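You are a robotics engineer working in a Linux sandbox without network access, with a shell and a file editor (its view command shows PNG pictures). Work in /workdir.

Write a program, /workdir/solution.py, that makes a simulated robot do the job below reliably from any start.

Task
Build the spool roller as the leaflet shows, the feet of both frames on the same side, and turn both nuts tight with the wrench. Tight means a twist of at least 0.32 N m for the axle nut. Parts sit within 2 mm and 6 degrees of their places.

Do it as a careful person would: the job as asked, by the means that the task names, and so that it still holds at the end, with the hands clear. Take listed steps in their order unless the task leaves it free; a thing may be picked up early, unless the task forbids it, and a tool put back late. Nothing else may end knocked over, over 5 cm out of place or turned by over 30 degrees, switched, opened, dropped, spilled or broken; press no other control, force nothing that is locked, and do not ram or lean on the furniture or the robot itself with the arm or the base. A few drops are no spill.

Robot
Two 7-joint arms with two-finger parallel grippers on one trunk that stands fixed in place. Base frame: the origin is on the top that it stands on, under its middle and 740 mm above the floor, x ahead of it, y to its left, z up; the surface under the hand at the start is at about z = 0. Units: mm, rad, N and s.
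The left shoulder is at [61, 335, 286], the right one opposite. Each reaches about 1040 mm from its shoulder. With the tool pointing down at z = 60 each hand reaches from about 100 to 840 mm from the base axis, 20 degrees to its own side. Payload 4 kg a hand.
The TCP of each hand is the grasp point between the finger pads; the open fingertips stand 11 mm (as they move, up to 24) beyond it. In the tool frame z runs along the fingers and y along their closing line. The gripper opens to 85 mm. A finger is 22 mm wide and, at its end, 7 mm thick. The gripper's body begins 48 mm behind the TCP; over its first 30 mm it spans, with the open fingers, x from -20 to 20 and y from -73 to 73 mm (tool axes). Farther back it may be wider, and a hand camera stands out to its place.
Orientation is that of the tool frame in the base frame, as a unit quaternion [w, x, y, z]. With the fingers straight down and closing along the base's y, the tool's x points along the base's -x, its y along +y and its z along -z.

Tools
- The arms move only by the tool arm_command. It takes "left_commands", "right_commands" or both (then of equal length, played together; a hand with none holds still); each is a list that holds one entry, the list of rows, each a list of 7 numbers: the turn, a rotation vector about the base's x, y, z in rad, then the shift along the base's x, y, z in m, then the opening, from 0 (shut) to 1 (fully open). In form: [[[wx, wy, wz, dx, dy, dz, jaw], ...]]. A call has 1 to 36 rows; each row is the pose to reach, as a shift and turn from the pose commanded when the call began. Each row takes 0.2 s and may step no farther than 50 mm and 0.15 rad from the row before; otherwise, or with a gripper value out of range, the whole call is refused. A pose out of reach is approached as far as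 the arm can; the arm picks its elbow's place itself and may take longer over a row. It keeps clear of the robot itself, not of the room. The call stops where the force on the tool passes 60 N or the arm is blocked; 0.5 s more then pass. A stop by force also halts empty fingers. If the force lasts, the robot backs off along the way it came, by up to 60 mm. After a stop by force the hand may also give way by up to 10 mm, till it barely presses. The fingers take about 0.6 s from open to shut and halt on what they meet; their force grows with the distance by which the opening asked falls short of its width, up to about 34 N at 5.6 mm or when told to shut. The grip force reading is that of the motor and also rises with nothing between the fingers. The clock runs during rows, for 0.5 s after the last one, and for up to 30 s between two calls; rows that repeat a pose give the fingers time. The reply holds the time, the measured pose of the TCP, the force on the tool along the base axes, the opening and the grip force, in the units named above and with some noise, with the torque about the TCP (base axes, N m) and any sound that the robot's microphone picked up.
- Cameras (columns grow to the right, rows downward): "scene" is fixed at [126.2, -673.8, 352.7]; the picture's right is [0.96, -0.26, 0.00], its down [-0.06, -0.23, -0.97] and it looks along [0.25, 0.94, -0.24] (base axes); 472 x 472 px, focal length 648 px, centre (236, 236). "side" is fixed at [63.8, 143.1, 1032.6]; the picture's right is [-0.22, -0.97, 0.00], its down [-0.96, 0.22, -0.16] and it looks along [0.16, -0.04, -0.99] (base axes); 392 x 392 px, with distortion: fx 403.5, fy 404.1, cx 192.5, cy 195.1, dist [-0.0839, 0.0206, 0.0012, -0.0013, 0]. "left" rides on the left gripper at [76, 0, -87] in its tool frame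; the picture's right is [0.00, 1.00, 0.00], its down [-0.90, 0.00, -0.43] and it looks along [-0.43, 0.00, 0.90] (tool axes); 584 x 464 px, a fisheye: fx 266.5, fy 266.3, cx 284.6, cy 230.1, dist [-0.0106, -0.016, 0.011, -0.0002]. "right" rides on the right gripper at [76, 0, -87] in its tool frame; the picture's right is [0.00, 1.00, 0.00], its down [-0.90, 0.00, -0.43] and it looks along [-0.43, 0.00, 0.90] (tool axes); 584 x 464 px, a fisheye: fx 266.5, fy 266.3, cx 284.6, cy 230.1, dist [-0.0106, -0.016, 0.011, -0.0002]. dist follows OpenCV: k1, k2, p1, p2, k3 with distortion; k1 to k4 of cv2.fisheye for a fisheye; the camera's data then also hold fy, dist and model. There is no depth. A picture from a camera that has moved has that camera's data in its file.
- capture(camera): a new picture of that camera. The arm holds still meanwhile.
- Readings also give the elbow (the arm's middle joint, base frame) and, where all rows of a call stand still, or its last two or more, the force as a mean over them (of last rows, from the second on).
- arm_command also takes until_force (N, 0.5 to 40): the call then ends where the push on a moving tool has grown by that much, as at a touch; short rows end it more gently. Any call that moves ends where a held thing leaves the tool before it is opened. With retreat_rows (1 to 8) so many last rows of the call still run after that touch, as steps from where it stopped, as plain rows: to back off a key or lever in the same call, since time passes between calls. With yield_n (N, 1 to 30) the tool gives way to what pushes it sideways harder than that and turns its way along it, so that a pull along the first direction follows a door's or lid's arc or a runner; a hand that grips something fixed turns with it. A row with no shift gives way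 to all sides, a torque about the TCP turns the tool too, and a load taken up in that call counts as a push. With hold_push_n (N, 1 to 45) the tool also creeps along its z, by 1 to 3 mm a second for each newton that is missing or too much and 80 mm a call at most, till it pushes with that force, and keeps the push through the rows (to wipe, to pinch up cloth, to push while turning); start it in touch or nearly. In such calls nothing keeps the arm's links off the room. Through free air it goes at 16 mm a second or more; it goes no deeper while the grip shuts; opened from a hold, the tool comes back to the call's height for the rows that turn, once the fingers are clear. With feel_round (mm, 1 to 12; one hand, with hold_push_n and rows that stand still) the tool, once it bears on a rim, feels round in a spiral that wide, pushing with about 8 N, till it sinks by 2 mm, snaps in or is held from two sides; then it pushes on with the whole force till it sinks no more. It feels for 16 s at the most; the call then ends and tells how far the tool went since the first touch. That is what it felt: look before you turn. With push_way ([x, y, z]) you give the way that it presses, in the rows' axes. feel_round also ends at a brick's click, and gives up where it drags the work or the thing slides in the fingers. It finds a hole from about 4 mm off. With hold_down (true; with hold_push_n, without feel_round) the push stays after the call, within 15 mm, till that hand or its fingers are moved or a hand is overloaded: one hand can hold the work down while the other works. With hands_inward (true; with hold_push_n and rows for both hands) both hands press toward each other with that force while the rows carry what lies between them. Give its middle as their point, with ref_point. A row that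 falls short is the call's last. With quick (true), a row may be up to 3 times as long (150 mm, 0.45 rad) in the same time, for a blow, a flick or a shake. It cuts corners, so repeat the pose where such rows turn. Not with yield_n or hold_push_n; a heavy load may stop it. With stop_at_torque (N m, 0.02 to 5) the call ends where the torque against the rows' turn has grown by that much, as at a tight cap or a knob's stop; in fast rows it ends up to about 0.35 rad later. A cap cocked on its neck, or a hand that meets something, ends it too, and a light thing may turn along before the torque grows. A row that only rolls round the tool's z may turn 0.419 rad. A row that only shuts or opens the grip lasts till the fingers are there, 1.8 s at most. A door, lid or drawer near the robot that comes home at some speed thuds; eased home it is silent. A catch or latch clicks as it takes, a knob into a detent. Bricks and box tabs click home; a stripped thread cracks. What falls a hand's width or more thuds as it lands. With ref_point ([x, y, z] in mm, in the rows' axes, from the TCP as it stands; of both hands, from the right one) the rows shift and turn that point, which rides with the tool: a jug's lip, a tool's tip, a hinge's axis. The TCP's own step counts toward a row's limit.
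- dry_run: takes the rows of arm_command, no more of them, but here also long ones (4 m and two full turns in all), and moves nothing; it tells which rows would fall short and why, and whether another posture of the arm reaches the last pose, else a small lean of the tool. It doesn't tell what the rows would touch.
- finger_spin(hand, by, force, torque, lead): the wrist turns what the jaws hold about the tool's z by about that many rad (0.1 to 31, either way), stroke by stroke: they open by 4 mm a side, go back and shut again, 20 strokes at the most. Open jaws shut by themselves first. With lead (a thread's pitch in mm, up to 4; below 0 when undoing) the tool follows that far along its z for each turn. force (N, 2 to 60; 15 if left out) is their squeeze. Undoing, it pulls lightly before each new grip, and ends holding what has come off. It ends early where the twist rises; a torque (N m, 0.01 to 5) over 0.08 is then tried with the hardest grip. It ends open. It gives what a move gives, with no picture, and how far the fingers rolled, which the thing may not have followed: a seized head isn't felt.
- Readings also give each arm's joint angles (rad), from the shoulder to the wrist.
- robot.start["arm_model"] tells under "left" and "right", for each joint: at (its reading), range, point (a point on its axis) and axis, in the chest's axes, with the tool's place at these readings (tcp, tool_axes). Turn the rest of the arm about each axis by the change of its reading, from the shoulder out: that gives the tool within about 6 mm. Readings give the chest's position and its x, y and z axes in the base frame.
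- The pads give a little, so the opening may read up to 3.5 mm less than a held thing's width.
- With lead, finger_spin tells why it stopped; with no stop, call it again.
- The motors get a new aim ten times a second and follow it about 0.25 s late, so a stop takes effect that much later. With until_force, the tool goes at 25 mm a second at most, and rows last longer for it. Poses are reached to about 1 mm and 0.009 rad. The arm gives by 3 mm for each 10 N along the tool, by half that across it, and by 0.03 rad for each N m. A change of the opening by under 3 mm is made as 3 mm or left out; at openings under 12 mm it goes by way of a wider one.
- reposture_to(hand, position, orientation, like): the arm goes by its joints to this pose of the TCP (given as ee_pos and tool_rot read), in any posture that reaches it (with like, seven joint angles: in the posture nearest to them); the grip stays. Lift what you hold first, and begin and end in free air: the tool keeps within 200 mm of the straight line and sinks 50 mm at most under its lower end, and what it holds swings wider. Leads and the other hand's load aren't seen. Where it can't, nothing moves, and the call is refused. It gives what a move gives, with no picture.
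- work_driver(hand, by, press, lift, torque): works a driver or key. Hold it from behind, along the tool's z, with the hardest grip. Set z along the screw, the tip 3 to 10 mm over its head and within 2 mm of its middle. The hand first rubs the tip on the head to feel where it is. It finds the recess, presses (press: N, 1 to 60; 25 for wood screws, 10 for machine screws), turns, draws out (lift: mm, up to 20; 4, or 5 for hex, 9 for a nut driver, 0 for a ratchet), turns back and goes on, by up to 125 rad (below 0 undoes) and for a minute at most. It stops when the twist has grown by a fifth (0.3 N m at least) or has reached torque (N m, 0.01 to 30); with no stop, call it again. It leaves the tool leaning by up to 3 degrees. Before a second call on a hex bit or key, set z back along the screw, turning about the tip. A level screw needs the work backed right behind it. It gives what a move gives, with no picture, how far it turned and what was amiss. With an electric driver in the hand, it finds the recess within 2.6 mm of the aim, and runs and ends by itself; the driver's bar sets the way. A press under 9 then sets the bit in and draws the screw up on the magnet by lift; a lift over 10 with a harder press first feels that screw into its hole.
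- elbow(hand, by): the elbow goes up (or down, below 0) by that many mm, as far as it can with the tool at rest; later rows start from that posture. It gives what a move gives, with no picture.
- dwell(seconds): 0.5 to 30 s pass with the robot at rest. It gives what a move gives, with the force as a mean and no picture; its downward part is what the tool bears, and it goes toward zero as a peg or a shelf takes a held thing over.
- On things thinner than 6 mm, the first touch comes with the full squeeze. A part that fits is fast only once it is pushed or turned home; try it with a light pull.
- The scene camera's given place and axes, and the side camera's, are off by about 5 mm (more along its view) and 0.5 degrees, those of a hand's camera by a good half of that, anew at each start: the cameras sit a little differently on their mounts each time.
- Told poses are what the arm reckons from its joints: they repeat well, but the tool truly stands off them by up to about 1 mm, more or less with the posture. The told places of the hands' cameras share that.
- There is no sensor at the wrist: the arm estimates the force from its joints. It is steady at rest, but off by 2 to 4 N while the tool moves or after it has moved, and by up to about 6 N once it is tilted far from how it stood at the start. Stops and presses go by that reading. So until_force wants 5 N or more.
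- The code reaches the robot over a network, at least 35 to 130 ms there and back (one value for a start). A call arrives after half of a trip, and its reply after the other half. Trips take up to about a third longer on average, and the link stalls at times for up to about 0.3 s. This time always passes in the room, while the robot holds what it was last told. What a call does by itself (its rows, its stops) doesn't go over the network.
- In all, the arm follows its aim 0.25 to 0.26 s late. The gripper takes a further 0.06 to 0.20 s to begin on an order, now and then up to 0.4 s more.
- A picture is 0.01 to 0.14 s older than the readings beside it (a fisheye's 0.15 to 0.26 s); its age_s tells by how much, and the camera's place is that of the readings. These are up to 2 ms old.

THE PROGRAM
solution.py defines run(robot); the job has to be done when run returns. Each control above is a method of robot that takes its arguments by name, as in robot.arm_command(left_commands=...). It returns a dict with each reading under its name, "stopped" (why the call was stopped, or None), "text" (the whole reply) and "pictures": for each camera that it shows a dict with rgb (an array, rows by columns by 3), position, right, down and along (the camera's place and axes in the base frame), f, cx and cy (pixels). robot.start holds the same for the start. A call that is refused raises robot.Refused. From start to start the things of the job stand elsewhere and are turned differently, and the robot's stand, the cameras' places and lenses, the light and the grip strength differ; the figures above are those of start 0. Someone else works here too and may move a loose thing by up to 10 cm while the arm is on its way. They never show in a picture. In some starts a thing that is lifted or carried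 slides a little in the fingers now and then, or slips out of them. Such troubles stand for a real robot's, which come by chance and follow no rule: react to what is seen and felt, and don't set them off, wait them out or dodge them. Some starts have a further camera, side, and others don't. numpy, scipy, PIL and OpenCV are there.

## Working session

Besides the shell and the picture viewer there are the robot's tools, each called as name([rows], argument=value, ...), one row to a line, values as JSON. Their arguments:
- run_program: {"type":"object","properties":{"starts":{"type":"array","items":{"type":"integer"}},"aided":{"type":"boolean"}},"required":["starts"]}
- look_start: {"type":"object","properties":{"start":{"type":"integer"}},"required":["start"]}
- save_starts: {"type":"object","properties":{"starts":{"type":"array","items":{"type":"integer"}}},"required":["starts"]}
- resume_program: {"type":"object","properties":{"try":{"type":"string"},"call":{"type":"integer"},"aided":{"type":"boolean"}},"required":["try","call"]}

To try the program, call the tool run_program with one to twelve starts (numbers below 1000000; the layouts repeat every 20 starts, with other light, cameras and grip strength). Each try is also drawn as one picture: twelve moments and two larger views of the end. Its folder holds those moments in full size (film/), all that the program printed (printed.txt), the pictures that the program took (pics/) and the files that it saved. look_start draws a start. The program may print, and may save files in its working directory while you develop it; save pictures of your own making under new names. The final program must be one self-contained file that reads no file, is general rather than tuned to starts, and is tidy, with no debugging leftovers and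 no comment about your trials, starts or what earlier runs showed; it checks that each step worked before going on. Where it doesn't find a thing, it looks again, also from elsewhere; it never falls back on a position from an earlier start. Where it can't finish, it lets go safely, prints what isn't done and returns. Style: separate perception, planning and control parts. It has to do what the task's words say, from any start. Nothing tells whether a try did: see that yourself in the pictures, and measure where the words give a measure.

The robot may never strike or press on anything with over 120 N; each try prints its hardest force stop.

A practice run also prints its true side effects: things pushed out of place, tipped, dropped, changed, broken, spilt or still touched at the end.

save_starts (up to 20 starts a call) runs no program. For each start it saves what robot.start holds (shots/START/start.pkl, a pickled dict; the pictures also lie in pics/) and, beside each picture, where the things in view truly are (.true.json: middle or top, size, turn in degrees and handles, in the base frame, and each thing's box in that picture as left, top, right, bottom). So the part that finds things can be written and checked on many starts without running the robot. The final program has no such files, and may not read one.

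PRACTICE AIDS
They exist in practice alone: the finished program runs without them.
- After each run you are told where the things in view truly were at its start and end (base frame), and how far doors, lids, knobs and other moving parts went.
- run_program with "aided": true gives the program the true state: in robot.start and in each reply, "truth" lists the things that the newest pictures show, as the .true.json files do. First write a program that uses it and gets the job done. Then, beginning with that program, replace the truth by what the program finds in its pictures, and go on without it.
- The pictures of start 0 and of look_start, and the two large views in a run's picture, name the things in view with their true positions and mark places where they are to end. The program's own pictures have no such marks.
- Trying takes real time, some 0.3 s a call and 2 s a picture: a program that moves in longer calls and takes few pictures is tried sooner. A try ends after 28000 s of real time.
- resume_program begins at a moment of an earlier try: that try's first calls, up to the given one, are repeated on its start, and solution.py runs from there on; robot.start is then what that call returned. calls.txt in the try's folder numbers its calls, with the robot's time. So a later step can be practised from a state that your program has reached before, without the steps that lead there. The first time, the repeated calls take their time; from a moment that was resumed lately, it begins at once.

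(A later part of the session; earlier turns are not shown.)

```bash
cd /workdir && wc -l src/*.py dev/z_dev.py dev/mock.py && cat src/e_job.py
```

```text
   279 src/a_geometry.py
   527 src/b_perception.py
   460 src/c_planning.py
   142 src/d_control.py
   578 src/e_job.py
    83 dev/z_dev.py
   192 dev/mock.py
  2261 total
# ======================================================================================
# The job
# ======================================================================================

TRIES = 7
SEATED = 2.5            # a part counts as on its seat when it is seen no higher than this
FELT_SEATED = 1.6       # or when it is felt no higher than this
PUSH_OPENINGS = {SPACER: 10.0, BEARING: 11.0, ROLLER: 23.0, SIDE_FRAME: 0.0, NUT: 11.0}
PUSH_FORCE = 38.0
PUSH_TILT = 34 * DEG    # leaning so, the fingertips reach down an axle that is longer than they are
JAW_LIFT = 1.5          # the spanner's jaw goes so far above the nut's middle, to be clear of the frame
TIGHT = 0.6             # N m; well over what the task asks, as the twist is felt only roughly
OVERVIEWS = [(400, -170, 340), (400, -20, 340), (400, 130, 340)]
STATIONS = [(x, -25, 312) for x in (-250, -90, 80, 220)]        # places for the camera, in the board's axes
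FAR_STATIONS = [(-380, -60, 330), (-200, -170, 330), (60, -170, 330), (330, -110, 330), (330, 90, 330),
                (60, 110, 330), (-200, 110, 330)]
PROBES = np.vstack([np.zeros((1, 3)), circle(1.3, 6)[[0, 3, 1, 4, 2, 5]], circle(2.6, 10)])


class Job:
    def __init__(self, robot):
        self.scene = Scene()
        self.arms = [Arm(robot, side) for side in ("right", "left")]
        self.planner = Planner(self.scene, self.arms)
        self.grasp = None       # by which the working arm holds its part
        self.tight = []         # the nuts that the spanner has been turned on far enough

    # ---------------------------------------------------------------- getting about

    def travel(self, goal, opening=None):
        arm = self.arm
        route = self.planner.route(arm, goal, arm.width if opening is None else opening)
        if opening is not None:
            if arm.place[2] < TRAVEL_FLOOR + 15:        # the fingers keep their opening till they are clear
                top = max(k for k, pose in enumerate(route) if k == 0 or apart(pose.place, arm.place) < 0.5)
                arm.move(route[:top + 1])
                route = route[top:]
            arm.opening = opening
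        try:
            arm.move(route)
        except Trouble:
            self.planner.shunned.append(goal)
            raise

    def rest(self, arm):
        goal = arm.limb.rest()
        if self.scene.frame:
            arm.move(self.planner.route(arm, goal, arm.width))
        else:
            lifted = arm.pose.at(max(arm.place[2], OVERVIEWS[0][2]))
            arm.move(line(arm.pose, lifted) + arm.limb.swing(lifted, arm.roll, goal))
        arm.resting = True

    def use(self, arm):
        for other in self.arms:
            if other is not arm and not other.resting:
                self.rest(other)
        self.arm, arm.resting = arm, False
        if self.scene.frame and not arm.calibrated:
            self.calibrate([])

    def look_from(self, eye, arms, yaw=None):
        arm, pose = self.planner.lookout(arms, eye, yaw)
        self.use(arm)
        self.travel(pose, None if arm.held else FULLY_OPEN)
        return arm.look()

    def station(self, place):
        return at_height(self.scene.board.to_world(place), place[2])

    # ---------------------------------------------------------------- finding things

    def survey(self):
        """Finds the board, the leaflet and the parts."""
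        arm, scene, views = self.arm, self.scene, []
        self.use(arm)
        arm.opening = FULLY_OPEN
        arm.go(arm.pose.at(max(arm.place[2], OVERVIEWS[0][2])), ROW_SHIFT)
        for roll, higher in ((320 * DEG, 0), (250 * DEG, 90), (160 * DEG, 90)):
            for place in sorted(np.array(OVERVIEWS) + higher * UP, key=lambda place: apart(place, arm.place)):
                arm.move(arm.limb.swing(arm.pose, arm.roll, Pose(place, heading(place - arm.limb.shoulder) + roll)))
                views.append(arm.look())
            if scene.find_frame(views):
                break
        else:
            raise Trouble("the axle frame was not found")
        scene.leaflet = find_leaflet(views, scene.board)
        for kind in (ROLLER, SIDE_FRAME):
            scene.find_parts(kind, views)
        stations = self.calibrate(views)
        scene.leaflet = find_leaflet(views[-3:] + stations, scene.board) or scene.leaflet
        scene.loose = []
        for kind in (ROLLER, SIDE_FRAME, BEARING, SPANNER, NUT, SPACER):
            scene.find_parts(kind, stations)

    def calibrate(self, views):
        """Looks along the board and at the frame from all sides to learn how the camera sits; gives the former views."""
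        arm, scene = self.arm, self.scene
        arm.calibrated = True
        eyes = [self.station(place) for place in STATIONS]
        eyes = eyes if apart(eyes[0], arm.place) < apart(eyes[-1], arm.place) else eyes[::-1]
        stations = [self.look_from(eye, [arm], scene.board.yaw + np.pi / 2) for eye in eyes]
        views = views + stations
        rolls = [(5.6, 165, 0), (4.2, 200, 40), (2.7, 165, 0), (1.3, 200, 30)]
        for roll, z, aside in rolls if arm.roll > np.pi else rolls[::-1]:
            yaw = heading(scene.frame.place - arm.limb.shoulder) + roll
            self.travel(Pose(at_height(scene.frame.place + aside * way(yaw), z), yaw))
            views.append(arm.look())
        frame, board = calibrate(arm.mount, views, [scene.frame, scene.board], scene.bodies()[2:])
        scene.move_frame(frame)
        scene.board = board
        return stations

    def find_part(self, kind, near):
        """A loose part of this kind; where none is known, the hands look about for one."""
        scene = self.scene
        for ring in (STATIONS, FAR_STATIONS, STATIONS + FAR_STATIONS):
            eyes = [self.station(place) for place in ring]
            while eyes and not scene.parts(kind):
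                eyes.sort(key=lambda eye: apart(eye, near))
                facing = scene.board.yaw + (np.pi / 2 if len(ring) <= len(FAR_STATIONS) else -np.pi / 2)
                view = self.look_from(eyes.pop(0), self.arms, facing)
                scene.follow_rollers(view)
                scene.find_parts(kind, [view])
            scene.emptied = [] if ring is FAR_STATIONS and not scene.parts(kind) else scene.emptied
        if not scene.parts(kind):
            raise Trouble(f"no {kind.name} was found")
        return min(scene.parts(kind), key=lambda part: apart(part.place, near))

    def find_frame_again(self):
        for higher in (0, 80):
            if self.scene.find_frame([self.look_from(self.station((x, -25, 330 + higher)), [self.arm]) for x in (-70, 70)]):
                return
        raise Trouble("the axle frame is not to be seen")

    def inspect(self, seat):
        """How far above its seat a part sits on the axle, or None if there is none."""
        scene, arm = self.scene, self.arm
        if seat.kind is NUT:
            return self.feel_nut(seat)
        for aside in (None, 70 * DEG, 70 * DEG):
            place = seat.carried_by(scene.frame).place
            if aside is None and apart(arm.place, place) < 15 and apart(arm.pose.to_world(CAMERA_PLACE), place) > 60:
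                view = arm.look()
            else:
                yaw = arm.pose.yaw + (aside or 0)
                view = self.look_from(at_height(place - 95 * way(yaw), 252), [arm], yaw)
            height = scene.height_over(seat, view) if scene.refit_frame(view, [seat.carried_by(scene.frame)]) else None
            if height is not None:
                return height
        return None

    def feel_nut(self, seat):
        """The same for a nut, which does not show well on the frame: the fingertips touch it, astride the axle."""
        arm, goal = self.planner.spinning(seat.carried_by(self.scene.frame).place + NUT.height / 2 * UP)
        self.reach_over(arm, goal, PUSH_OPENINGS[NUT])
        arm.touch(goal.shifted(-5 * UP), 6, 18)
        height = arm.place[2] - goal.place[2]
        self.leave_push()
        return height if height > -3 else None

    # ---------------------------------------------------------------- taking and laying down

    def take(self, kind, near, seat=None):
        """Takes the part of a kind that is nearest to a place, after a fresh look at it from above."""
        scene, planner = self.scene, self.planner
        for _ in range(6):
            part = self.find_part(kind, near)
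            near, grasp = part.place, planner.grasp(part, seat and seat.carried_by(scene.frame))
            self.use(grasp.arm)
            self.travel(planner.over(grasp), opening_for(grasp.width))
            view = self.arm.look()
            scene.follow_rollers(view)
            part = scene.look_again(part, view)
            if part is None:
                planner.shunned.append(grasp.pose)
                continue
            near, grasp = part.place, planner.grasp(part, seat and seat.carried_by(scene.frame))
            pose = self.arm.pose
            if grasp.arm is self.arm and apart(grasp.pose.place, pose.place) < 12 \
                    and np.hypot(wrap(grasp.pose.yaw - pose.yaw), grasp.pose.tilt - pose.tilt) < 20 * DEG:
                return self.pick(part, grasp)
        raise Trouble(f"the {kind.name} could not be taken")

    def fetch(self, kind, seat):
        """Takes a part so that it can go on its seat; one that lies badly is first put in a better place."""
        for _ in range(5):
            self.take(kind, self.arm.place, seat)
            if self.grasp.direct:
                return
            self.lay_down()
        raise Trouble(f"the {kind.name} could not be stood up")

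    def make_room(self, place):
        """Moves a roller away that crowds this place; else forgets the part there, so that it is looked for anew."""
        scene = self.scene
        if any(1 < apart(roller.place, place) < 130 for roller in scene.parts(ROLLER)):
            self.take(ROLLER, place)
            self.lay_down()
        else:
            scene.loose = [part for part in scene.loose if apart(part.place, place) > 1]

    def pick(self, part, grasp):
        arm = self.arm
        arm.opening = opening_for(grasp.width)
        arm.go(grasp.pose.at(arm.place[2]))
        arm.touch(grasp.pose, 10, 3)
        if arm.place[2] < grasp.pose.place[2] + 3:
            arm.grip(0)
            if -3.5 < arm.width - grasp.width < 2.5 or (arm.width > 5 and not part.upright):
                arm.held = part.within(arm.pose)
                arm.held.place[1] = grasp.held.place[1]
                self.grasp = replace(grasp, held=arm.held)
                self.scene.take(part)
                arm.rise(16, 8)
                return
            arm.release()
        self.planner.shunned.append(grasp.pose)
        self.scene.loose.remove(part)
        raise Trouble(f"the fingers missed the {part.kind.name}")

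    def lay_down(self):
        pose, part = self.planner.laying_down(self.grasp)
        self.put(pose, part)

    def put(self, pose, part):
        """Lowers the held part till it touches, near this pose, and lets it go."""
        arm = self.arm
        self.travel(pose.at(pose.place[2] + LOOK_FLOOR - BOARD_TOP))
        arm.touch(pose.shifted(-2 * UP), 6)
        if arm.place[2] > pose.place[2] + 12:
            self.planner.shunned.append(pose)
            raise Trouble(f"something is in the way of the {part.kind.name}")
        arm.release()
        self.scene.loose.append(part)
        arm.rise(45, 12)

    # ---------------------------------------------------------------- mounting

    def hover(self, seat):
        """Holds the part over the axles, looks at both, and gives the pose that has it on its seat."""
        arm, scene = self.arm, self.scene
        for _ in range(2):
            goal = self.planner.seating(self.grasp, seat.carried_by(scene.frame))
            self.travel(self.sunk(goal, AXLE_TIP - TRAVEL_FLOOR))
            view = arm.look()
            if scene.refit_frame(view, [arm.held.carried_by(view.hand[0])]):
                arm.held = scene.in_hand(arm.held, view)
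                target = seat.carried_by(scene.frame)
                turn_by = wrap(target.yaw - arm.held.carried_by(goal).yaw) * (seat.kind is SIDE_FRAME)
                return Pose.putting(arm.held.place, target.place, goal.yaw + turn_by, goal.tilt)
            self.find_frame_again()
        raise Trouble("the axle frame is not where it was")

    def depth(self, pose):
        """How far below the axles' tips the held part reaches at this pose."""
        return AXLE_TIP - pose.to_world(self.arm.held.place)[2] + self.arm.held.kind.height / 2

    def sunk(self, pose, depth):
        return pose.shifted((self.depth(pose) - depth) * UP)

    def feel_for(self, goal, below):
        """Lowers the held part to a pose, trying round about till it gets so far below; gives that pose, or None."""
        arm = self.arm
        for probe in PROBES:
            trial = goal.shifted(turn_z(goal.yaw) @ probe)
            arm.go(trial.shifted(6 * UP))
            arm.go(trial.shifted(3 * UP))       # the felt force jumps as the arm turns from rising to sinking
            arm.touch(trial.shifted(-(below + 4) * UP), 7, 7)
            if arm.place[2] < goal.place[2] - below:
                return trial
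            arm.rise(3)
        return None

    def feel_tip(self, on_tip):
        """Touches the axle's tip with the held part's rim; gives the pose at the height that this proves."""
        arm, aside = self.arm, on_tip.shifted(4.5 * on_tip.axes[:, 1])
        arm.go(aside.shifted(4 * UP))
        if not arm.touch(aside.shifted(-6 * UP), 7, 10):
            raise Trouble(f"the {arm.held.kind.name} did not meet the axle")
        on_tip = on_tip.at(arm.place[2])
        arm.rise(3)
        return on_tip

    def thread_on(self, seat):
        """Puts the held part on its axle and lets it go there."""
        arm, kind = self.arm, seat.kind
        goal = self.hover(seat)
        on_tip = self.sunk(goal, 0)
        start = self.feel_for(self.feel_tip(on_tip), 0.8) if kind in (BEARING, NUT) else self.feel_for(on_tip, 7)
        if kind is BEARING:         # it grips the axle, maybe unfelt: the fingers only start it, and never draw it back
            if start is None:
                arm.go(on_tip.at(arm.place[2]))
            arm.press(arm.aimed if start else on_tip, 20)
        elif start is None:
            raise Trouble(f"the {kind.name} does not go on the axle")
        elif kind is NUT:           # one long stroke starts it on the thread
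            arm.nudge(-1.3 * UP)
            arm.spin(arm.roll - UNWOUND)
        else:
            goal = start.at(goal.place[2])
            arm.touch(goal.at(max(goal.place[2] - 4, LOWEST_OVER_AXLE)), 8, 10)
            if kind is ROLLER and arm.place[2] > goal.place[2] + 3.5:
                arm.rise(3)
                if self.feel_for(goal.shifted(6 * UP), 2.5) is None:
                    raise Trouble("the roller does not go on its bearing")
        arm.release()
        self.clear_axle()

    def clear_axle(self):
        arm = self.arm
        arm.rise(max(TRAVEL_FLOOR - arm.pose.lowest(hand_points(0, round(arm.width))[0]), 0), 25)

    def reach_over(self, arm, goal, opening):
        """Brings the fingertips over an axle, straight above a pose."""
        self.use(arm)
        self.travel(goal.shifted((TRAVEL_FLOOR - goal.lowest(hand_points(0, round(opening))[0])) * UP), opening)

    def run_down(self, seat, height):
        """Spins a nut down from so high till it is snug."""
        part = seat.carried_by(self.scene.frame)
        for _ in range(5):
            arm, goal = self.planner.spinning(part.place + (height - 1.2) * UP)
            self.reach_over(arm, goal, opening_for(NUT.width))
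            arm.touch(goal, 10, 0)
            snug = arm.spin_down(2 * np.pi * max(height, 0) / THREAD_PITCH + 4)
            self.leave_push()
            height = self.feel_nut(seat)
            if height is None:
                raise Trouble("the nut is not on its thread")
            if snug and height < FELT_SEATED + 0.5:
                return
        raise Trouble("the nut does not go down to the frame")

    def push(self, goal, force, height):
        """Pushes a part from so high down to a hard stop at this pose; tells how far above that it stayed."""
        height = self.arm.press(goal, force, height)
        if height > 1 and force == PUSH_FORCE:      # a tight fit: go on from a load that is already there
            self.arm.nudge(-6 * UP)
            height = self.arm.press(goal, force, height)
        return height

    def push_home(self, seat, height):
        """Pushes a part down with the fingertips astride the axle; tells how far above its seat it was felt to stay."""
        part = seat.carried_by(self.scene.frame)
        opening, top = PUSH_OPENINGS[seat.kind], part.place + part.kind.height / 2 * UP
        force = PUSH_FORCE if seat.kind is BEARING else 15
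        short = max(LOWEST_OVER_AXLE - finger_reach(opening) - top[2], 0)       # by which an upright hand falls short
        if not short or height > short + 25:
            arm, goal = self.planner.pushing(top + short * UP, opening, 0)
            tip = goal.shifted((AXLE_TIP - top[2] - short) * UP)
            proud = top[2] + height - AXLE_TIP
            self.reach_over(arm, goal, 0 if proud > -3 else opening)
            if proud > -3:      # shut fingers bring it level with the tip
                self.push(tip, force, proud)
                arm.go(tip.shifted(4 * UP))
                arm.grip(opening)
                height -= proud
            arm.go(tip.shifted(2.5 * UP))
            height = short + (arm.press(goal, force, height - short, False) if short else self.push(goal, force, height))
            self.leave_push()
        if short and height <= short + 25:
            arm, goal = self.planner.pushing(top, opening, PUSH_TILT)
            self.reach_over(arm, goal, opening + 12)
            arm.go(goal.shifted((height + 14) * UP))
            arm.grip(opening)
            height = self.push(goal, force, height)
            self.leave_push()
        return height

    def leave_push(self):
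        """The fingers open first: under load they may have folded in on the axle."""
        self.arm.grip(min(self.arm.width + 12, FULLY_OPEN))
        self.clear_axle()

    def centre_roller(self, seat):
        """Pinches the top of a roller from two sides, which sets it straight round its axle."""
        top = at_height(seat.carried_by(self.scene.frame).place, 86)
        for yaw in self.scene.frame.yaw + np.array([45, 135]) * DEG:
            arm, goal = self.planner.pinching(top, ROLLER.width, yaw)
            self.reach_over(arm, goal, ROLLER.width + 16)
            arm.touch(goal, 10, 0)
            arm.grip(0)
            arm.release()
            self.clear_axle()

    def send_home(self, seat, height):
        """Gets a part that is on the axle, so high over its seat, down onto it."""
        if seat.kind is NUT:
            self.run_down(seat, height)
        elif seat.kind in (BEARING, ROLLER) or height > SEATED:
            height = self.push_home(seat, height)
            if FELT_SEATED < height < 9 and seat.kind in (BEARING, ROLLER) and seat.place[2] > 40:
                self.centre_roller(seat)
                height = self.push_home(seat, height)
            if not -2.5 < height < FELT_SEATED:
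                raise Trouble(f"the {seat.kind.name} is not down on its seat")

    def mount(self, seat):
        """Gets one part onto its seat, whatever comes between."""
        height = None
        for _ in range(TRIES):
            if height is None:
                if not self.attempt(self.fetch, seat.kind, seat):
                    continue
                started = self.attempt(self.thread_on, seat)
                height = self.inspect(seat)
                if height is None and started and seat.kind is BEARING:     # it may sit askew on the tip
                    self.attempt(self.push_home, seat, AXLE_TIP + BEARING.height - seat.carried_by(self.scene.frame).place[2])
                    height = self.inspect(seat)
            if height is not None:
                if self.attempt(self.send_home, seat, height):
                    self.scene.mounted.append(seat)
                    return
                height = self.inspect(seat)
        raise Trouble(f"a {seat.kind.name} could not be mounted")

    def attempt(self, step, *arguments):
        """Tells whether a step worked; if not, the hand is free again."""
        try:
            step(*arguments)
            return True
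        except Trouble as trouble:
            self.recover(trouble)
            return False

    def recover(self, trouble):
        print(f"Trying again: {trouble}.")
        for _ in range(3):
            try:
                self.free_hand()
                if isinstance(trouble, NoRoom) and trouble.place is not None:
                    self.make_room(trouble.place)
                return
            except Trouble as further:
                print(f"Trying again: {further}.")
        raise trouble

    def free_hand(self):
        if self.arm.held:
            self.lay_down()
        else:
            self.arm.release()
            self.clear_axle()

    # ---------------------------------------------------------------- tightening

    @staticmethod
    def jaw_seat(nut):
        """The spanner with its jaw on a nut."""
        return replace(nut, kind=SPANNER, place=nut.place + JAW_LIFT * UP)

    def jaw_pose(self, nut, back, aside=0.0):
        """The pose that has the jaw so far short of a nut, and open along the nut's x."""
        held, tilt = self.arm.held, self.grasp.pose.tilt
        yaw = nut.yaw - held.carried_by(Pose(nut.place, 0, tilt)).yaw
        return Pose.putting(held.place, nut.to_world([-back, aside, JAW_LIFT]), yaw, tilt)

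    def look_at_jaw(self):
        """A view, and the spanner as it shows there."""
        view = self.arm.look()
        self.arm.held = self.scene.in_hand(self.arm.held, view)
        return view, self.arm.held.carried_by(view.hand[0])

    def line_up(self, seat):
        """Holds the jaw over the way onto a nut, square to its flats; gives the side frame and, in its axes, the nut."""
        scene = self.scene
        for _ in range(6):
            on = self.planner.seating(self.grasp, self.jaw_seat(seat).carried_by(scene.frame))
            approach = self.grasp.held.carried_by(on).yaw
            self.travel(self.sunk(on.shifted(-JAW_CLEAR * way(approach)), AXLE_TIP - TRAVEL_FLOOR - SAG[SPANNER]))
            view, jaw = self.look_at_jaw()
            if np.linalg.norm(self.arm.held.place - self.grasp.held.place) > 4.5:
                raise Trouble("the spanner has moved in the fingers")
            if not scene.refit_frame(view, [jaw]):
                self.find_frame_again()
                continue
            nut, top = nut_on_frame(seat.carried_by(scene.frame), view, [jaw]), scene.follow_top(view, [jaw])
            if nut is None or top.score < 0.45:
                self.planner.shunned.append(on)
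                continue
            askew = wrap(nut.yaw - approach, FLAT)
            seat.axes = turn_z(nut.yaw - scene.frame.yaw)
            if abs(askew) < 5 * DEG:
                return top, replace(nut, axes=turn_z(approach + askew)).within(top)
        raise Trouble("the nut's flats could not be made out")

    def follow_nut(self, top, nut, back):
        """The side frame as it is seen now, and whether the nut on it is so far out in front of the jaw."""
        view, jaw = self.look_at_jaw()
        top = self.scene.follow_top(view, [jaw], top)
        miss = jaw.to_local(nut.carried_by(top).place) - [back, 0, -JAW_LIFT]
        return top, top.score > 0.4 and np.all(abs(miss) < [2.2, 2.2, 3.2])

    def slide_on(self, top, nut, aside):
        """Slides the jaw onto a nut, watching that the work is not pushed away instead; tells whether it went on."""
        arm = self.arm
        arm.go(self.jaw_pose(nut.carried_by(top), JAW_CLEAR), 6)
        top, _ = self.follow_nut(top, nut, JAW_CLEAR)
        stations = {back: self.jaw_pose(nut.carried_by(top), back, aside) for back in (17, 11, 6, 0.8)}
        arm.go(stations.pop(17))
        for back, pose in stations.items():
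            arm.follow(line(arm.aimed, pose, 1.4), until_force=10)
            if not self.follow_nut(top, nut, back)[1]:
                self.planner.shunned.append(pose)
                return False
        return True

    def stroke(self, top, nut):
        """Pulls the spanner till the nut is tight or the stroke ends, and eases off; tells whether it is tight."""
        arm, start, pivot, step = self.arm, self.arm.aimed, nut.carried_by(top).place, 0.025
        free = np.mean([arm.twist_at(start) for _ in range(3)])
        twists, seen, tight = [0.0, 0.0], top, False
        for count, angle in enumerate(np.arange(step, STROKE, step)):
            twists.append(arm.twist_at(start.turned(-angle, pivot)) - free)
            tight = np.mean(twists[-3:]) > TIGHT or twists[-1] > 1.25 * TIGHT
            if tight or count % 4 == 3:
                seen, on_nut = self.follow_nut(seen, nut, 0.8)
                dragged = wrap(top.yaw - seen.yaw) > 3.5 * DEG      # the board takes no more twist than this
                if tight or dragged or not on_nut:
                    tight = (tight and on_nut) or (dragged and np.mean(twists[-3:]) > 0.75 * TIGHT)
                    break
        arm.twist_at(start.turned(0.045 + 0.05 * twists[-1] - angle, pivot))
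        return tight

    def tighten(self, seat):
        """Turns a nut with the spanner's jaw, stroke by stroke, till it is tight."""
        arm = self.arm
        for aside in (0, 0.5, -0.5) * 4:
            top, nut = self.line_up(seat)
            tight = self.slide_on(top, nut, aside) and self.stroke(top, nut)
            self.tight += [seat] * bool(tight)
            arm.move(line(arm.aimed, arm.aimed.shifted(-JAW_CLEAR * way(arm.held.carried_by(arm.pose).yaw)), 3))
            if tight:
                return
        raise Trouble("the nut did not get tight")

    def tighten_both(self):
        nuts = [part for part in self.scene.mounted if part.kind is NUT and part not in self.tight]
        if nuts:
            self.fetch(SPANNER, self.jaw_seat(nuts[0]))
            for nut in nuts:
                self.tighten(nut)
            self.lay_down()

    # ---------------------------------------------------------------- all of it

    def build(self):
        self.survey()
        for kind, z, places in STEPS:
            for x in places:
                self.mount(self.scene.seat(kind, z, x))
        if not any(self.attempt(self.tighten_both) for _ in range(TRIES)):
            raise Trouble("the work with the spanner could not be finished")

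    def withdraw(self):
        """Lets go of what the hand still holds and takes the arms out of the way."""
        for _ in range(3):
            try:
                if self.arm.held:
                    self.lay_down()
                for arm in self.arms:
                    if not arm.resting:
                        self.rest(arm)
                return
            except (Trouble, self.arm.robot.Refused) as trouble:
                print(f"While withdrawing: {trouble}.")


def run(robot):
    job = Job(robot)
    try:
        job.build()
        print("The spool roller is built and both nuts are tight.")
    except (Trouble, robot.Refused) as trouble:
        print(f"Not done: {trouble}.")
    job.withdraw()
```

```bash
cd /workdir && cat dev/z_dev.py && cat dev/mock.py
```

```text
# ---- development hooks
import os, sys, pickle, time, traceback
np.set_printoptions(precision=2, suppress=True, linewidth=250)
START = int(os.getcwd().split('start')[-1].split('_')[0]) if 'start' in os.getcwd() else 0
DEV = dict(t=0, job=None, truth=[], looks=[], line=[], recov=0, calls=0)
LOG = open('log.txt', 'w', buffering=1)
def log(*a): print('%6.1f' % DEV['t'], *a, file=LOG)
def brief(s): DEV['line'].append(s); log('##', s)
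def chain():
    f, out = sys._getframe(2), []
    while f and len(out) < 4:
        n = f.f_code.co_name
        if n not in ('follow', 'move', 'play', 'w', '<listcomp>') and not n.startswith('_'): out.append(n)
        f = f.f_back
    return '<'.join(out)
class Abort(Exception): pass
T0 = time.time(); WALL = 125 * 60
_read, _play = Arm.read, Arm.play
def _pl(self, rows, **o):
    DEV['aim'] = self.aim + rows[-1][1]; _play(self, rows, **o)
Arm.play = _pl
def _r(self, reply):
    DEV['t'] = reply.get('t', 0); DEV['calls'] += 1; _read(self, reply); p = self.pose; DEV['reply'] = reply
    extra = [l for l in reply.get('text', '').split('\n') if l and not l.startswith(('t:', 'left_', 'right_', 'chest', 'stopped', 'truth'))]
    log(self.side[0], chain(), self.place, 'y%.1f t%.1f r%.0f' % (p.yaw / DEG, p.tilt / DEG, self.roll / DEG), 'd', np.round(self.place - DEV.get('aim', self.place), 1), 'F', self.force, 'T', self.torque, 'w', self.width, (self.stopped or '')[:90], extra or '', 'W%.0f' % (time.time() - T0))
    if time.time() - T0 > WALL: raise Abort()
Arm.read = _r
def snap(b): return b and (b.kind.name, b.place.copy(), b.axes.copy(), b.score)
def _look(self):
    self.read(self.robot.dwell(seconds=0.5)); r = self.robot.capture(camera=self.side); pic = r['pictures'][self.side]
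    tr = r.get('truth') or []; DEV['truth'] = tr['things'] if isinstance(tr, dict) else tr; sc = DEV['job'].scene
    DEV['looks'].append(dict(side=self.side, t=DEV['t'], why=chain(), tcp=self.place, w=self.width, pic={k: v for k, v in pic.items() if k != 'rgb'}, mount=dict(self.mount.__dict__),
        frame=snap(sc.frame), board=snap(sc.board), loose=[snap(b) for b in sc.loose], mounted=[snap(b) for b in sc.mounted], held=snap(self.held), truth=DEV['truth'], leaflet=sc.leaflet and sc.leaflet.__dict__))
    pickle.dump(DEV['looks'], open('looks.pkl', 'wb')); log('look', len(DEV['looks']) - 1)
    return View(pic, self.place, self.width, self.mount)
Arm.look = _look
TN = {'spacer': 'axle spacer', 'roller': 'flanged roller', 'bearing': 'skate bearing', 'nut': 'axle nut', 'side frame': 'side frame', 'spanner': 'spanner', 'axle frame': 'axle frame'}
def vs(b):
    c = b.to_world([*on_handle([76.5, 0]), 0] if b.kind is SPANNER else [0, -9 if b.kind in (SIDE_FRAME, AXLE_FRAME) else 0, 52 * (b.kind is AXLE_FRAME)])
    T = [t for t in DEV['truth'] if t['name'] == TN[b.kind.name]]
    t = min(T, key=lambda t: np.linalg.norm(c - t['centre']), default=None)
    return f'{b.kind.name} {b.place} {"up" if b.upright else "lying"} s{b.score:.2f}' + (f' truth-est {t["centre"] - c} tilt {t["tilt"]}' if t else '')
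def wrapm(cls, name, after):
    f = getattr(cls, name)
    def w(self, *a, **k):
        r = f(self, *a, **k); after(self, r, *a); return r
    setattr(cls, name, w)
wrapm(Scene, 'look_again', lambda s, r, p, v: log('look_again', r and vs(r), r and 'moved %.1f' % apart(r.place, p.place)) or ((r is None or apart(r.place, p.place) > 6) and brief('MOVED(%s)' % (r and round(apart(r.place, p.place))))))
wrapm(Scene, 'refit_frame', lambda s, r, *a: log('refit', r, vs(s.frame), 'yaw %.2f' % (s.frame.yaw / DEG)) or (r or brief('NOFRAME')))
wrapm(Scene, 'in_hand', lambda s, r, h, v: log('in_hand', h.place, '->', r.place, vs(r.carried_by(v.hand[0]))) or (np.linalg.norm(r.place - h.place) > 1.5 and brief('HAND%.1f' % np.linalg.norm(r.place - h.place))))
wrapm(Scene, 'height_over', lambda s, r, seat, v: log('height', vs(replace(seat.carried_by(s.frame)))) or brief('h-' if r is None else 'h%.1f' % r))
wrapm(Job, 'survey', lambda s, r: [log('part', vs(b)) for b in s.scene.loose] and log(s.scene.leaflet) or brief('found%d%s' % (len(s.scene.loose), '' if s.scene.leaflet else ' NOLEAFLET')))
wrapm(Job, 'calibrate', lambda s, r, v: log('mount', s.arm.mount.place, turn_vector(s.arm.mount.told_axes.T @ s.arm.mount.axes) / DEG))
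wrapm(Job, 'feel_for', lambda s, r, g, *e: (apart(r.place, g.place) > 0.1 or e[-1] != 'axle') and brief('PROBE%s%.1f' % (e[-1][0], apart(r.place, g.place))))
wrapm(Job, 'push_home', lambda s, r, *a: brief('f%.1f' % r))
wrapm(Job, 'feel_tip', lambda s, r, g: log('feel_tip %.2f' % (r.place[2] - g.place[2])))
wrapm(Job, 'feel_nut', lambda s, r, *a: brief('n-' if r is None else 'n%.1f' % r))
wrapm(Arm, 'spin_down', lambda s, r, a: log('spin', a, DEV['reply']['text'][:400].split('\n')[0], '|', s.stopped) or brief('spin%.0f%s' % (a, 'S' if r else '')))
wrapm(Job, 'stroke', lambda s, r, *a: brief('TIGHT' if r else 'flat'))
wrapm(Job, 'centre_roller', lambda s, r, *a: brief('CENTRE'))
wrapm(Arm, 'press', lambda s, r, *a: log('press ended %.2f' % r))
_pick = Job.pick
def _p(self, part, g):
    brief(f'|{g.arm.side[0]}{part.kind.name[:4]}{"" if g.direct else "*"}' + (f'/{g.pose.tilt / DEG:.0f}' if g.pose.tilt else '')); log('grasp', g.pose, g.held.place, g.cost); _pick(self, part, g)
Job.pick = _p
_recover = Job.recover
def _rec(self, trouble):
    brief(f'[{trouble}]'); DEV['recov'] += 1
    if DEV['recov'] > MAX_RECOV: raise Abort()
    _recover(self, trouble)
Job.recover = _rec
_init = Job.__init__
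def _i(self, robot): DEV['job'] = self; _init(self, robot)
Job.__init__ = _i
MAX_RECOV = 5
_run, _print = run, print
def print(*a, **k): _print(*a, **k) if k else log('PRINT', *a) or (a[0].startswith('Trying') or brief(a[0][:70]))
def run(robot):
    t0 = time.time()
    try: _run(robot)
    except Abort: brief('ABORT')
    except Exception: brief(traceback.format_exc()[-700:])
    _print(' '.join(DEV['line']), 't=%.0f wall=%.0f' % (DEV['t'], time.time() - t0))
"""kinematic mock with flat rendering, for logic tests"""
from ds import *
import time,traceback
S=globals(); src(S,'a-e'); DRIFT=0
KN={'axle spacer':SPACER,'flanged roller':ROLLER}
COL={'board':(205,170,120),'axle frame':(60,190,180),'side frame':(60,90,220),'spacer':(225,205,50),'roller':(240,130,30),'bearing':(140,140,145),'nut':(150,150,158),'spanner':(150,150,158)}
def layout(s,rng):
    th={}
    for f in glob.glob(f'/workdir/shots/{s}/pics/*.true.json'):
        for t in json.load(open(f))['things']: th[(t['name'],tuple(t.get('centre',[0])))]=t
    if s<12 and os.path.exists(f'/workdir/runs/008_start{100+s}/truth.pkl'):
        for t in views008(S,100+s)[2]:
            if not any(k[0]==t['name'] and apart(k[1],t['centre'])<5 for k in th): th[(t['name'],tuple(t['centre']))]=t
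    T=list(th.values()); af=[t for t in T if t['name']=='axle frame'][0]; yaw=af['yaw']*DEG
    c=np.array(af['centre'])+turn_z(yaw)@[0,9,0]; sc=Scene()
    sc.board=Body(BOARD,at_height(c,7),turn_z(yaw)); sc.frame=Body(AXLE_FRAME,at_height(c,18),turn_z(yaw))
    for k in (BEARING,NUT,SIDE_FRAME,SPANNER): sc.loose+=[sc.holder(k,h) for h in k.holders]
    for t in T:
        if t['name'] in KN:
            k=KN[t['name']]; p=np.array(t['centre']); A=np.eye(3)
            if abs(t['tilt']-90)<45:
                A=turn_z((t['yaw']+(90 if k is SPACER else 0))*DEG)@turn_y(t['tilt']*DEG)
                if k is SPACER: p[2]=6.5 if p[2]<10 else 20.5
            sc.loose.append(Body(k,p,A))
    while len(sc.parts(SPACER))<4: sc.loose.append(Body(SPACER,at_height(sc.board.to_world([-307,88,0]),4),np.eye(3)))
    lf=[t for t in T if 'leaflet' in t['name']]
    if lf: a=lf[0]['yaw']*DEG; back=way(a+np.pi/2); sc.leaflet=Slope(at_height(lf[0]['centre'],0)-back*(96.5-0),back,1.73,210)
    else: back=way(yaw+np.pi/2); sc.leaflet=Slope(at_height(c,0)+150*back,back,1.73,210)
    for r in sc.parts(ROLLER):
        if not r.upright:
            d=max((r.corners()-sc.leaflet.foot)@back-r.corners()[:,2]/1.73)
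            if d>0: sc.leaflet.foot=sc.leaflet.foot+back*d
    return sc
class Mock:
    class Refused(Exception): pass
    def __init__(s,n,seed=0,chaos=0):
        s.rng=np.random.default_rng(seed); s.sc=layout(n,s.rng); st=pickle.load(open(f'/workdir/shots/{n}/start.pkl','rb')); s.chaos=chaos
        s.t=0; s.calls=0; s.pics=0; s.H={}; s.on={0:[],1:[]}; s.tight={}; s.warned=set(); s.turned={}
        for h in('left','right'):
            R=Rotation.from_quat(np.roll(st[h+'_tool_rot'],-1)).as_matrix()
            s.H[h]=dict(p=np.array(st[h+'_ee_pos']),R=R,w=85.,held=None,limb=Limb(st['arm_model'][h],st['chest position']),tq=0.)
        s.pic={h:dict(st['pictures'][h]) for h in s.H}; s.start=dict(st); s.start.update(s.reply()); s.start['pictures']={h:s.shot(h,False) for h in s.H}
    def pose(s,h): d=s.H[h]; return Pose(d['p'],heading(d['R'][:,1])-np.pi/2,np.arctan2(d['R'][2,0],-d['R'][2,2]))
    def reply(s,stopped=None):
        r={'stopped':stopped,'t':round(s.t,1),'text':''}
        for h,d in s.H.items():
            j=(d['limb'].roll(s.pose(h))-np.pi)*(1 if h=='right' else -1)
            r.update({h+'_ee_pos':d['p']+s.rng.normal(0,.1,3),h+'_tool_rot':np.roll(Rotation.from_matrix(d['R']).as_quat(),1).round(3),h+'_gripper_width':d['w'],h+'_wrist_force':[0,0,0],h+'_wrist_torque':[0,0,d['tq']],h+'_joint angles':[0]*6+[j],h+'_finger_force':0})
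        return r
    def warn(s,m):
        if m[:14] not in s.warned: print('   !!',m,'t',round(s.t))
        s.warned.add(m[:14])
    def axle(s,p):
        for i,x in enumerate(AXLE_X):
            if apart(s.sc.frame.to_world([x,0,0]),p)<1.6: return i
    def stack(s,i,b):
        L=[o for o in s.on[i] if o is not b]; n=len(L); return STEPS[n][1]
    def rest_z(s,b):
        if b.kind is SIDE_FRAME and s.axle(b.to_world([50,0,0])) is not None: return 112
        i=s.axle(b.place)
        if b.kind is SPANNER and any(apart(s.sc.frame.to_world([x,0,0]),b.place)<20 for x in AXLE_X): return 119
        if i is not None and b.kind is NUT: return 127.25-1.25*s.turned.get(i,0)/6.283
        if i is None and b.kind is NUT and b.place[2]>120 and any(apart(s.sc.frame.to_world([x,0,0]),b.place)<9 for x in AXLE_X): return 129.25
        if i is not None: return s.stack(i,b)
        if b.kind is SPANNER and apart(b.place,s.sc.holder(SPANNER,SPANNER.holders[0]).place)<3: return 28
        if any(apart(s.sc.frame.to_world([x,0,0]),b.place)<9 for x in AXLE_X) and b.place[2]>120: return 126+b.kind.height/2
        if any(apart(s.sc.holder(b.kind,h).place,b.place)<2 for h in b.kind.holders): return b.kind.holders[0][2]
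        return b.place[2]-b.corners()[:,2].min()+floor_under(s.sc.board,b.place)
    def drop(s,b,far=0):
        if far:
            R=Relief(s.sc,[],without=b); sp=[p for p,r in R.free_spots(20 if b.kind in(SPACER,NUT,BEARING) else 42) if apart(p,b.place)<far]
            if not sp: return
            b.place=at_height(sp[s.rng.integers(len(sp))],50)
        if abs(b.axes[2,2])>0.75: b.axes=turn_z(b.yaw)
        i=s.axle(b.place); ax=[0,1] if b.kind is SIDE_FRAME and s.rest_z(b)==112 else [] if i is None or b.kind is SPANNER else [i]
        for k in ax:
            if b not in s.on[k]: s.on[k].append(b)
        if ax and b.kind is not SIDE_FRAME: b.place=at_height(s.sc.frame.to_world([AXLE_X[i],0,0]),b.place[2])
        b.place=at_height(b.place,max(b.place[2],125) if ax and b.kind is BEARING else s.rest_z(b))
    def arm_command(s,until_force=None,stop_at_torque=None,ref_point=None,**k):
        (key,(rows,)),=k.items(); h=key.split('_')[0]; d=s.H[h]; s.calls+=1; s.t+=.6
        if not 1<=len(rows)<=36: raise s.Refused('rows')
        p0,R0=d['p'].copy(),d['R'].copy(); last=np.zeros(6); ref=np.zeros(3) if ref_point is None else np.array(ref_point)
        for r in rows:
            r=np.array(r); dw=turn_vector(turn(r[:3])@turn(last[:3]).T); ds=np.linalg.norm(r[3:6]-last[3:6])*1000
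            roll=np.linalg.norm(np.cross(unit(dw),d['R'][:,2]))<.02 and ds<.01
            if ds>50 or np.linalg.norm(dw)>(.419 if roll else .15) or not 0<=r[6]<=1: raise s.Refused(f'step {ds} {dw}')
            last=r[:6]; s.t+=max(.2,ds/25 if until_force else 0); rho=d['limb'].roll(s.pose(h)); zb=d['p'][2]
            d['p']=p0+ref+r[3:6]*1000-turn(r[:3])@ref; d['R']=turn(r[:3])@R0; P=s.pose(h); q=d['limb'].posture(P)
            if not(245<q[0]<733) or not 10*DEG<q[3]<350*DEG or abs(q[3]-rho)>1: s.warn(f'reach {h} {q} {P}')
            w=r[6]*85; b=d['held']
            if b and w>d['w']: d['held']=None; s.drop(b[0]); b=None
            if not b and w<d['w']:
                for o in s.sc.loose:
                    c=(o.corners()-P.place)@P.axes; m=(abs(c[:,0])<11)&(c[:,2]<finger_reach(20))&(c[:,2]>-12)
                    l=(o.place-P.place)@P.axes
                    if o.kind is SPANNER: l=(o.to_world([*on_handle([92,0]),0])-P.place)@P.axes
                    ok=abs(l[1])<8 and abs(l[0])<11 and c[:,2].min()<finger_reach(20)-2 and c[:,2].max()>0 and not(o.kind not in (NUT,) and any(o in v for v in s.on.values()))
                    if ok:
                        ww={SPANNER:13.2,SIDE_FRAME:18}.get(o.kind,32 if o.kind is ROLLER and not o.upright and np.ptp(c[:,1])<45 else np.ptp(c[:,1]))
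                        if w<ww: b=d['held']=(o,o.within(P)); b[1].place[1]=np.round(l[1]/5)*5*(o.kind is SIDE_FRAME); d['w']=ww; break
            if not b: d['w']=w
            stop=None
            if b:
                o=b[0]; n=b[1].carried_by(P); o.place,o.axes=n.place,n.axes; i=s.axle(o.place)
                if o.kind is NUT and i is not None and o.place[2]<128.5:
                    s.turned[i]=s.turned.get(i,0)-dw[2]
                    if s.turned[i]>38: s.turned[i]=38; stop='torque'
                if o.kind is SPANNER and i is not None and o.place[2]<123:
                    s.tight[i]=max(s.tight.get(i,0),d['tq']); d['tq']=max(d['tq']-dw[2],0)
                else: d['tq']=0
                z=s.rest_z(o)
                if o.place[2]<z-.01 and d['p'][2]<zb-.01:
                    if until_force: d['p'][2]+=z-o.place[2]; o.place[2]=z; stop='force'
                    elif o.place[2]<z-7: s.warn(f'unguarded {o.kind.name}')
                if s.chaos and o.place[2]>140 and s.rng.random()<s.chaos*.01 and o.kind not in(SIDE_FRAME,SPANNER):
                    print('   ~ slip',o.kind.name); d['held']=None; d['w']=0; s.drop(o,130); return s.reply('slipped')
            else:
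                e=P.to_world([-11*(P.tilt>.1),0,finger_reach(d['w'])]); i=s.axle(e)
                if i is not None and d['w']<(24 if s.on[i] and s.on[i][-1].kind is ROLLER else 12) and s.on[i]:
                    o=s.on[i][-1]; low=126 if d['w']<8 else (s.rest_z(o) if o.kind is NUT else s.stack(i,o))+o.kind.height/2
                    if e[2]<low:
                        d['p'][2]+=low-e[2]; e[2]=low; stop='force'
                        if not until_force: s.warn('unguarded push')
                    o.place[2]=min(o.place[2],e[2]-o.kind.height/2)
            if P.place[2]<300:
                f,u=(s.pose(h).to_world(x[::3]) for x in hand_points(round(d['w']),round(d['w']))); pts=np.vstack([f,u])
                if (s.sc.leaflet.heights(pts,265)>pts[:,2]).any(): s.warn('hits leaflet/table')
                for o in s.sc.bodies():
                    if b and o is b[0] or (o.kind is not BOARD and apart(o.place,P.place)>250): continue
                    l=o.to_local(pts[pts[:,2]<127])
                    for pr in o.kind.solid:
                        if len(l) and (np.max(l@pr.normals.T-pr.offsets,axis=1)<-.7).any(): s.warn(f'hits {o.kind.name} {P}')
            if stop: return s.reply(stop)
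        if s.chaos and not d['held'] and 110<d['p'][2]<130 and s.rng.random()<.05*s.chaos:
            o=min(s.sc.loose,key=lambda o:apart(o.place,d['p']))
            if not any(o in v for v in s.on.values()) and o.kind not in(SIDE_FRAME,SPANNER): print('   ~ moved',o.kind.name); s.drop(o,100)
        return s.reply()
    def finger_spin(s,hand,by,force=15,lead=0,torque=None):
        d=s.H[hand]; i=s.axle(d['p']); s.calls+=1; s.t+=by*4
        if i is None or not s.on[i] or s.on[i][-1].kind is not NUT: return s.reply('the grip shut on nothing')
        o=s.on[i][-1]; t=min(by,38-s.turned.get(i,0)); s.turned[i]=s.turned.get(i,0)+t; o.place[2]=s.rest_z(o); d['p'][2]-=t*lead/6.283; d['w']=21.
        P=s.pose(hand); d['R']=turn_z(1.5-d['limb'].roll(P))@d['R']
        return s.reply('it turns too hard, or the strokes slip' if t<by else None)
    def dwell(s,seconds): s.t+=seconds+.1; s.calls+=1; return s.reply()
    def shot(s,h,draw=True):
        d=s.H[h]; A=np.array([[0,1,0],[-.9033,0,-.429],[-.429,0,.9033]])@d['R'].T
        pic=dict(s.pic[h],position=d['p']+d['R']@CAMERA_PLACE,right=A[0],down=A[1],along=A[2])
        if not draw: return pic
        v=View(pic,d['p'],d['w'],Mount(pic,d['p'],d['R'])); im=np.full((464*2,584*2,3),(150,155,160),np.uint8); jobs=[]
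        def add(b,pr,col,bias=0):
            o=pr.outline; n=np.maximum((np.linalg.norm(np.roll(o,-1,0)-o,axis=1)/15).astype(int),1)
            o=np.vstack([a+(c-a)*np.arange(k)[:,None]/k for a,c,k in zip(o,np.roll(o,-1,0),n)])
            W=b.to_world(np.vstack([np.c_[o,o[:,0]*0+z] for z in(pr.low,pr.high)]))
            if (unit(W-v.eye)@v.axes[2]).max()>.3: jobs.append((W[:,2].max()+bias-100*(pr is PLANK),W,col))
        for b in s.sc.bodies():
            for pr in b.kind.solid if b.kind is not SPANNER else b.kind.seen:
                if pr in AXLES:
                    for z in range(4,108,4): add(b,disc(4,z,z+4,pr.outline[:,0].mean()),(130,130,135),-.1)
                elif b.kind is ROLLER and pr.high-pr.low>50:
                    add(b,pr,(225,120,28))
                else: add(b,pr,(60,60,60) if pr in NEST or pr in FIXTURES else COL[b.kind.name],-3*(pr in NEST))
            if b.kind is BEARING: add(b,b.kind.seen[0],(150,45,50),.01); add(b,b.kind.holes[0],(140,140,145),.02)
            if b.kind is SPANNER: add(b,b.kind.holes[0],COL['board'],.02)
            if b.kind is SPACER and b.upright: add(b,disc(4.2,4,4),(110,95,30),.02)
        for pr in v.hand[0].kind.solid[:6]: add(v.hand[0],pr,(30,30,30),-17 if pr.high>15 else 0)
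        for _,W,col in sorted(jobs,key=lambda j:j[0]):
            cv2.fillConvexPoly(im,cv2.convexHull(np.round((v.project(W)*2+.5)*16).astype(np.int32)),col,cv2.LINE_8,4)
        pic['rgb']=cv2.resize(im,(584,464),interpolation=cv2.INTER_AREA); return pic
    def capture(s,camera): s.pics+=1; s.last=s.shot(camera); return {'pictures':{camera:s.last}}
if __name__=='__main__':
    chaos=float(os.environ.get('CHAOS',0))
    for n in [int(a) for a in sys.argv[1:]]:
        m=Mock(n%20,n,chaos); find_leaflet=lambda v,b:replace(m.sc.leaflet,half_width=255); t0=time.time(); print('== layout',n,flush=True)
        _pick=Job.pick; log=[]
        def pick(self,part,g): log.append(f'{g.arm.side[0]}:{part.kind.name[:4]}{"" if g.direct else "*"}'+(f'/{g.pose.tilt/DEG:.0f}' if g.pose.tilt else '')); _pick(self,part,g)
        Job.pick=pick
        if 'hooked' not in S:
            hooked=1; _g=Planner.grasp; _h=Scene.height_over; _i=Scene.in_hand
            def g_(self,part,seat=None):
                try: return _g(self,part,seat)
                except Trouble: print('   fail',part.kind.name,part.place,part.axes[:,2],min(m.sc.parts(part.kind),key=lambda o:apart(o.place,part.place)).place); raise
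            def h_(self,seat,view): h=_h(self,seat,view); log.append('h-' if h is None else 'h%.1f'%h); return h
            def i_(self,held,view):
                r=held; t=[d['held'][1] for d in m.H.values() if d['held']][0]; log.append('i%.1f>%.1f'%(np.linalg.norm((held.place-t.place)[:2]),np.linalg.norm((r.place-t.place)[:2]))); return r
            Planner.grasp=g_; Scene.height_over=h_; Scene.in_hand=i_
        try: run(m)
        except SystemExit: pass
        except Exception: traceback.print_exc()
        Job.pick=_pick
        if hasattr(m,'last'): cv2.imwrite('/workdir/pics/mock.png',m.last['rgb'][...,::-1])
        print('  ',' '.join(log)); print('   t %.0f calls %d pics %d cpu %.0f'%(m.t,m.calls,m.pics,time.time()-t0),[[round(b.place[2]) for b in v] for v in m.on.values()],m.tight,flush=True)
```

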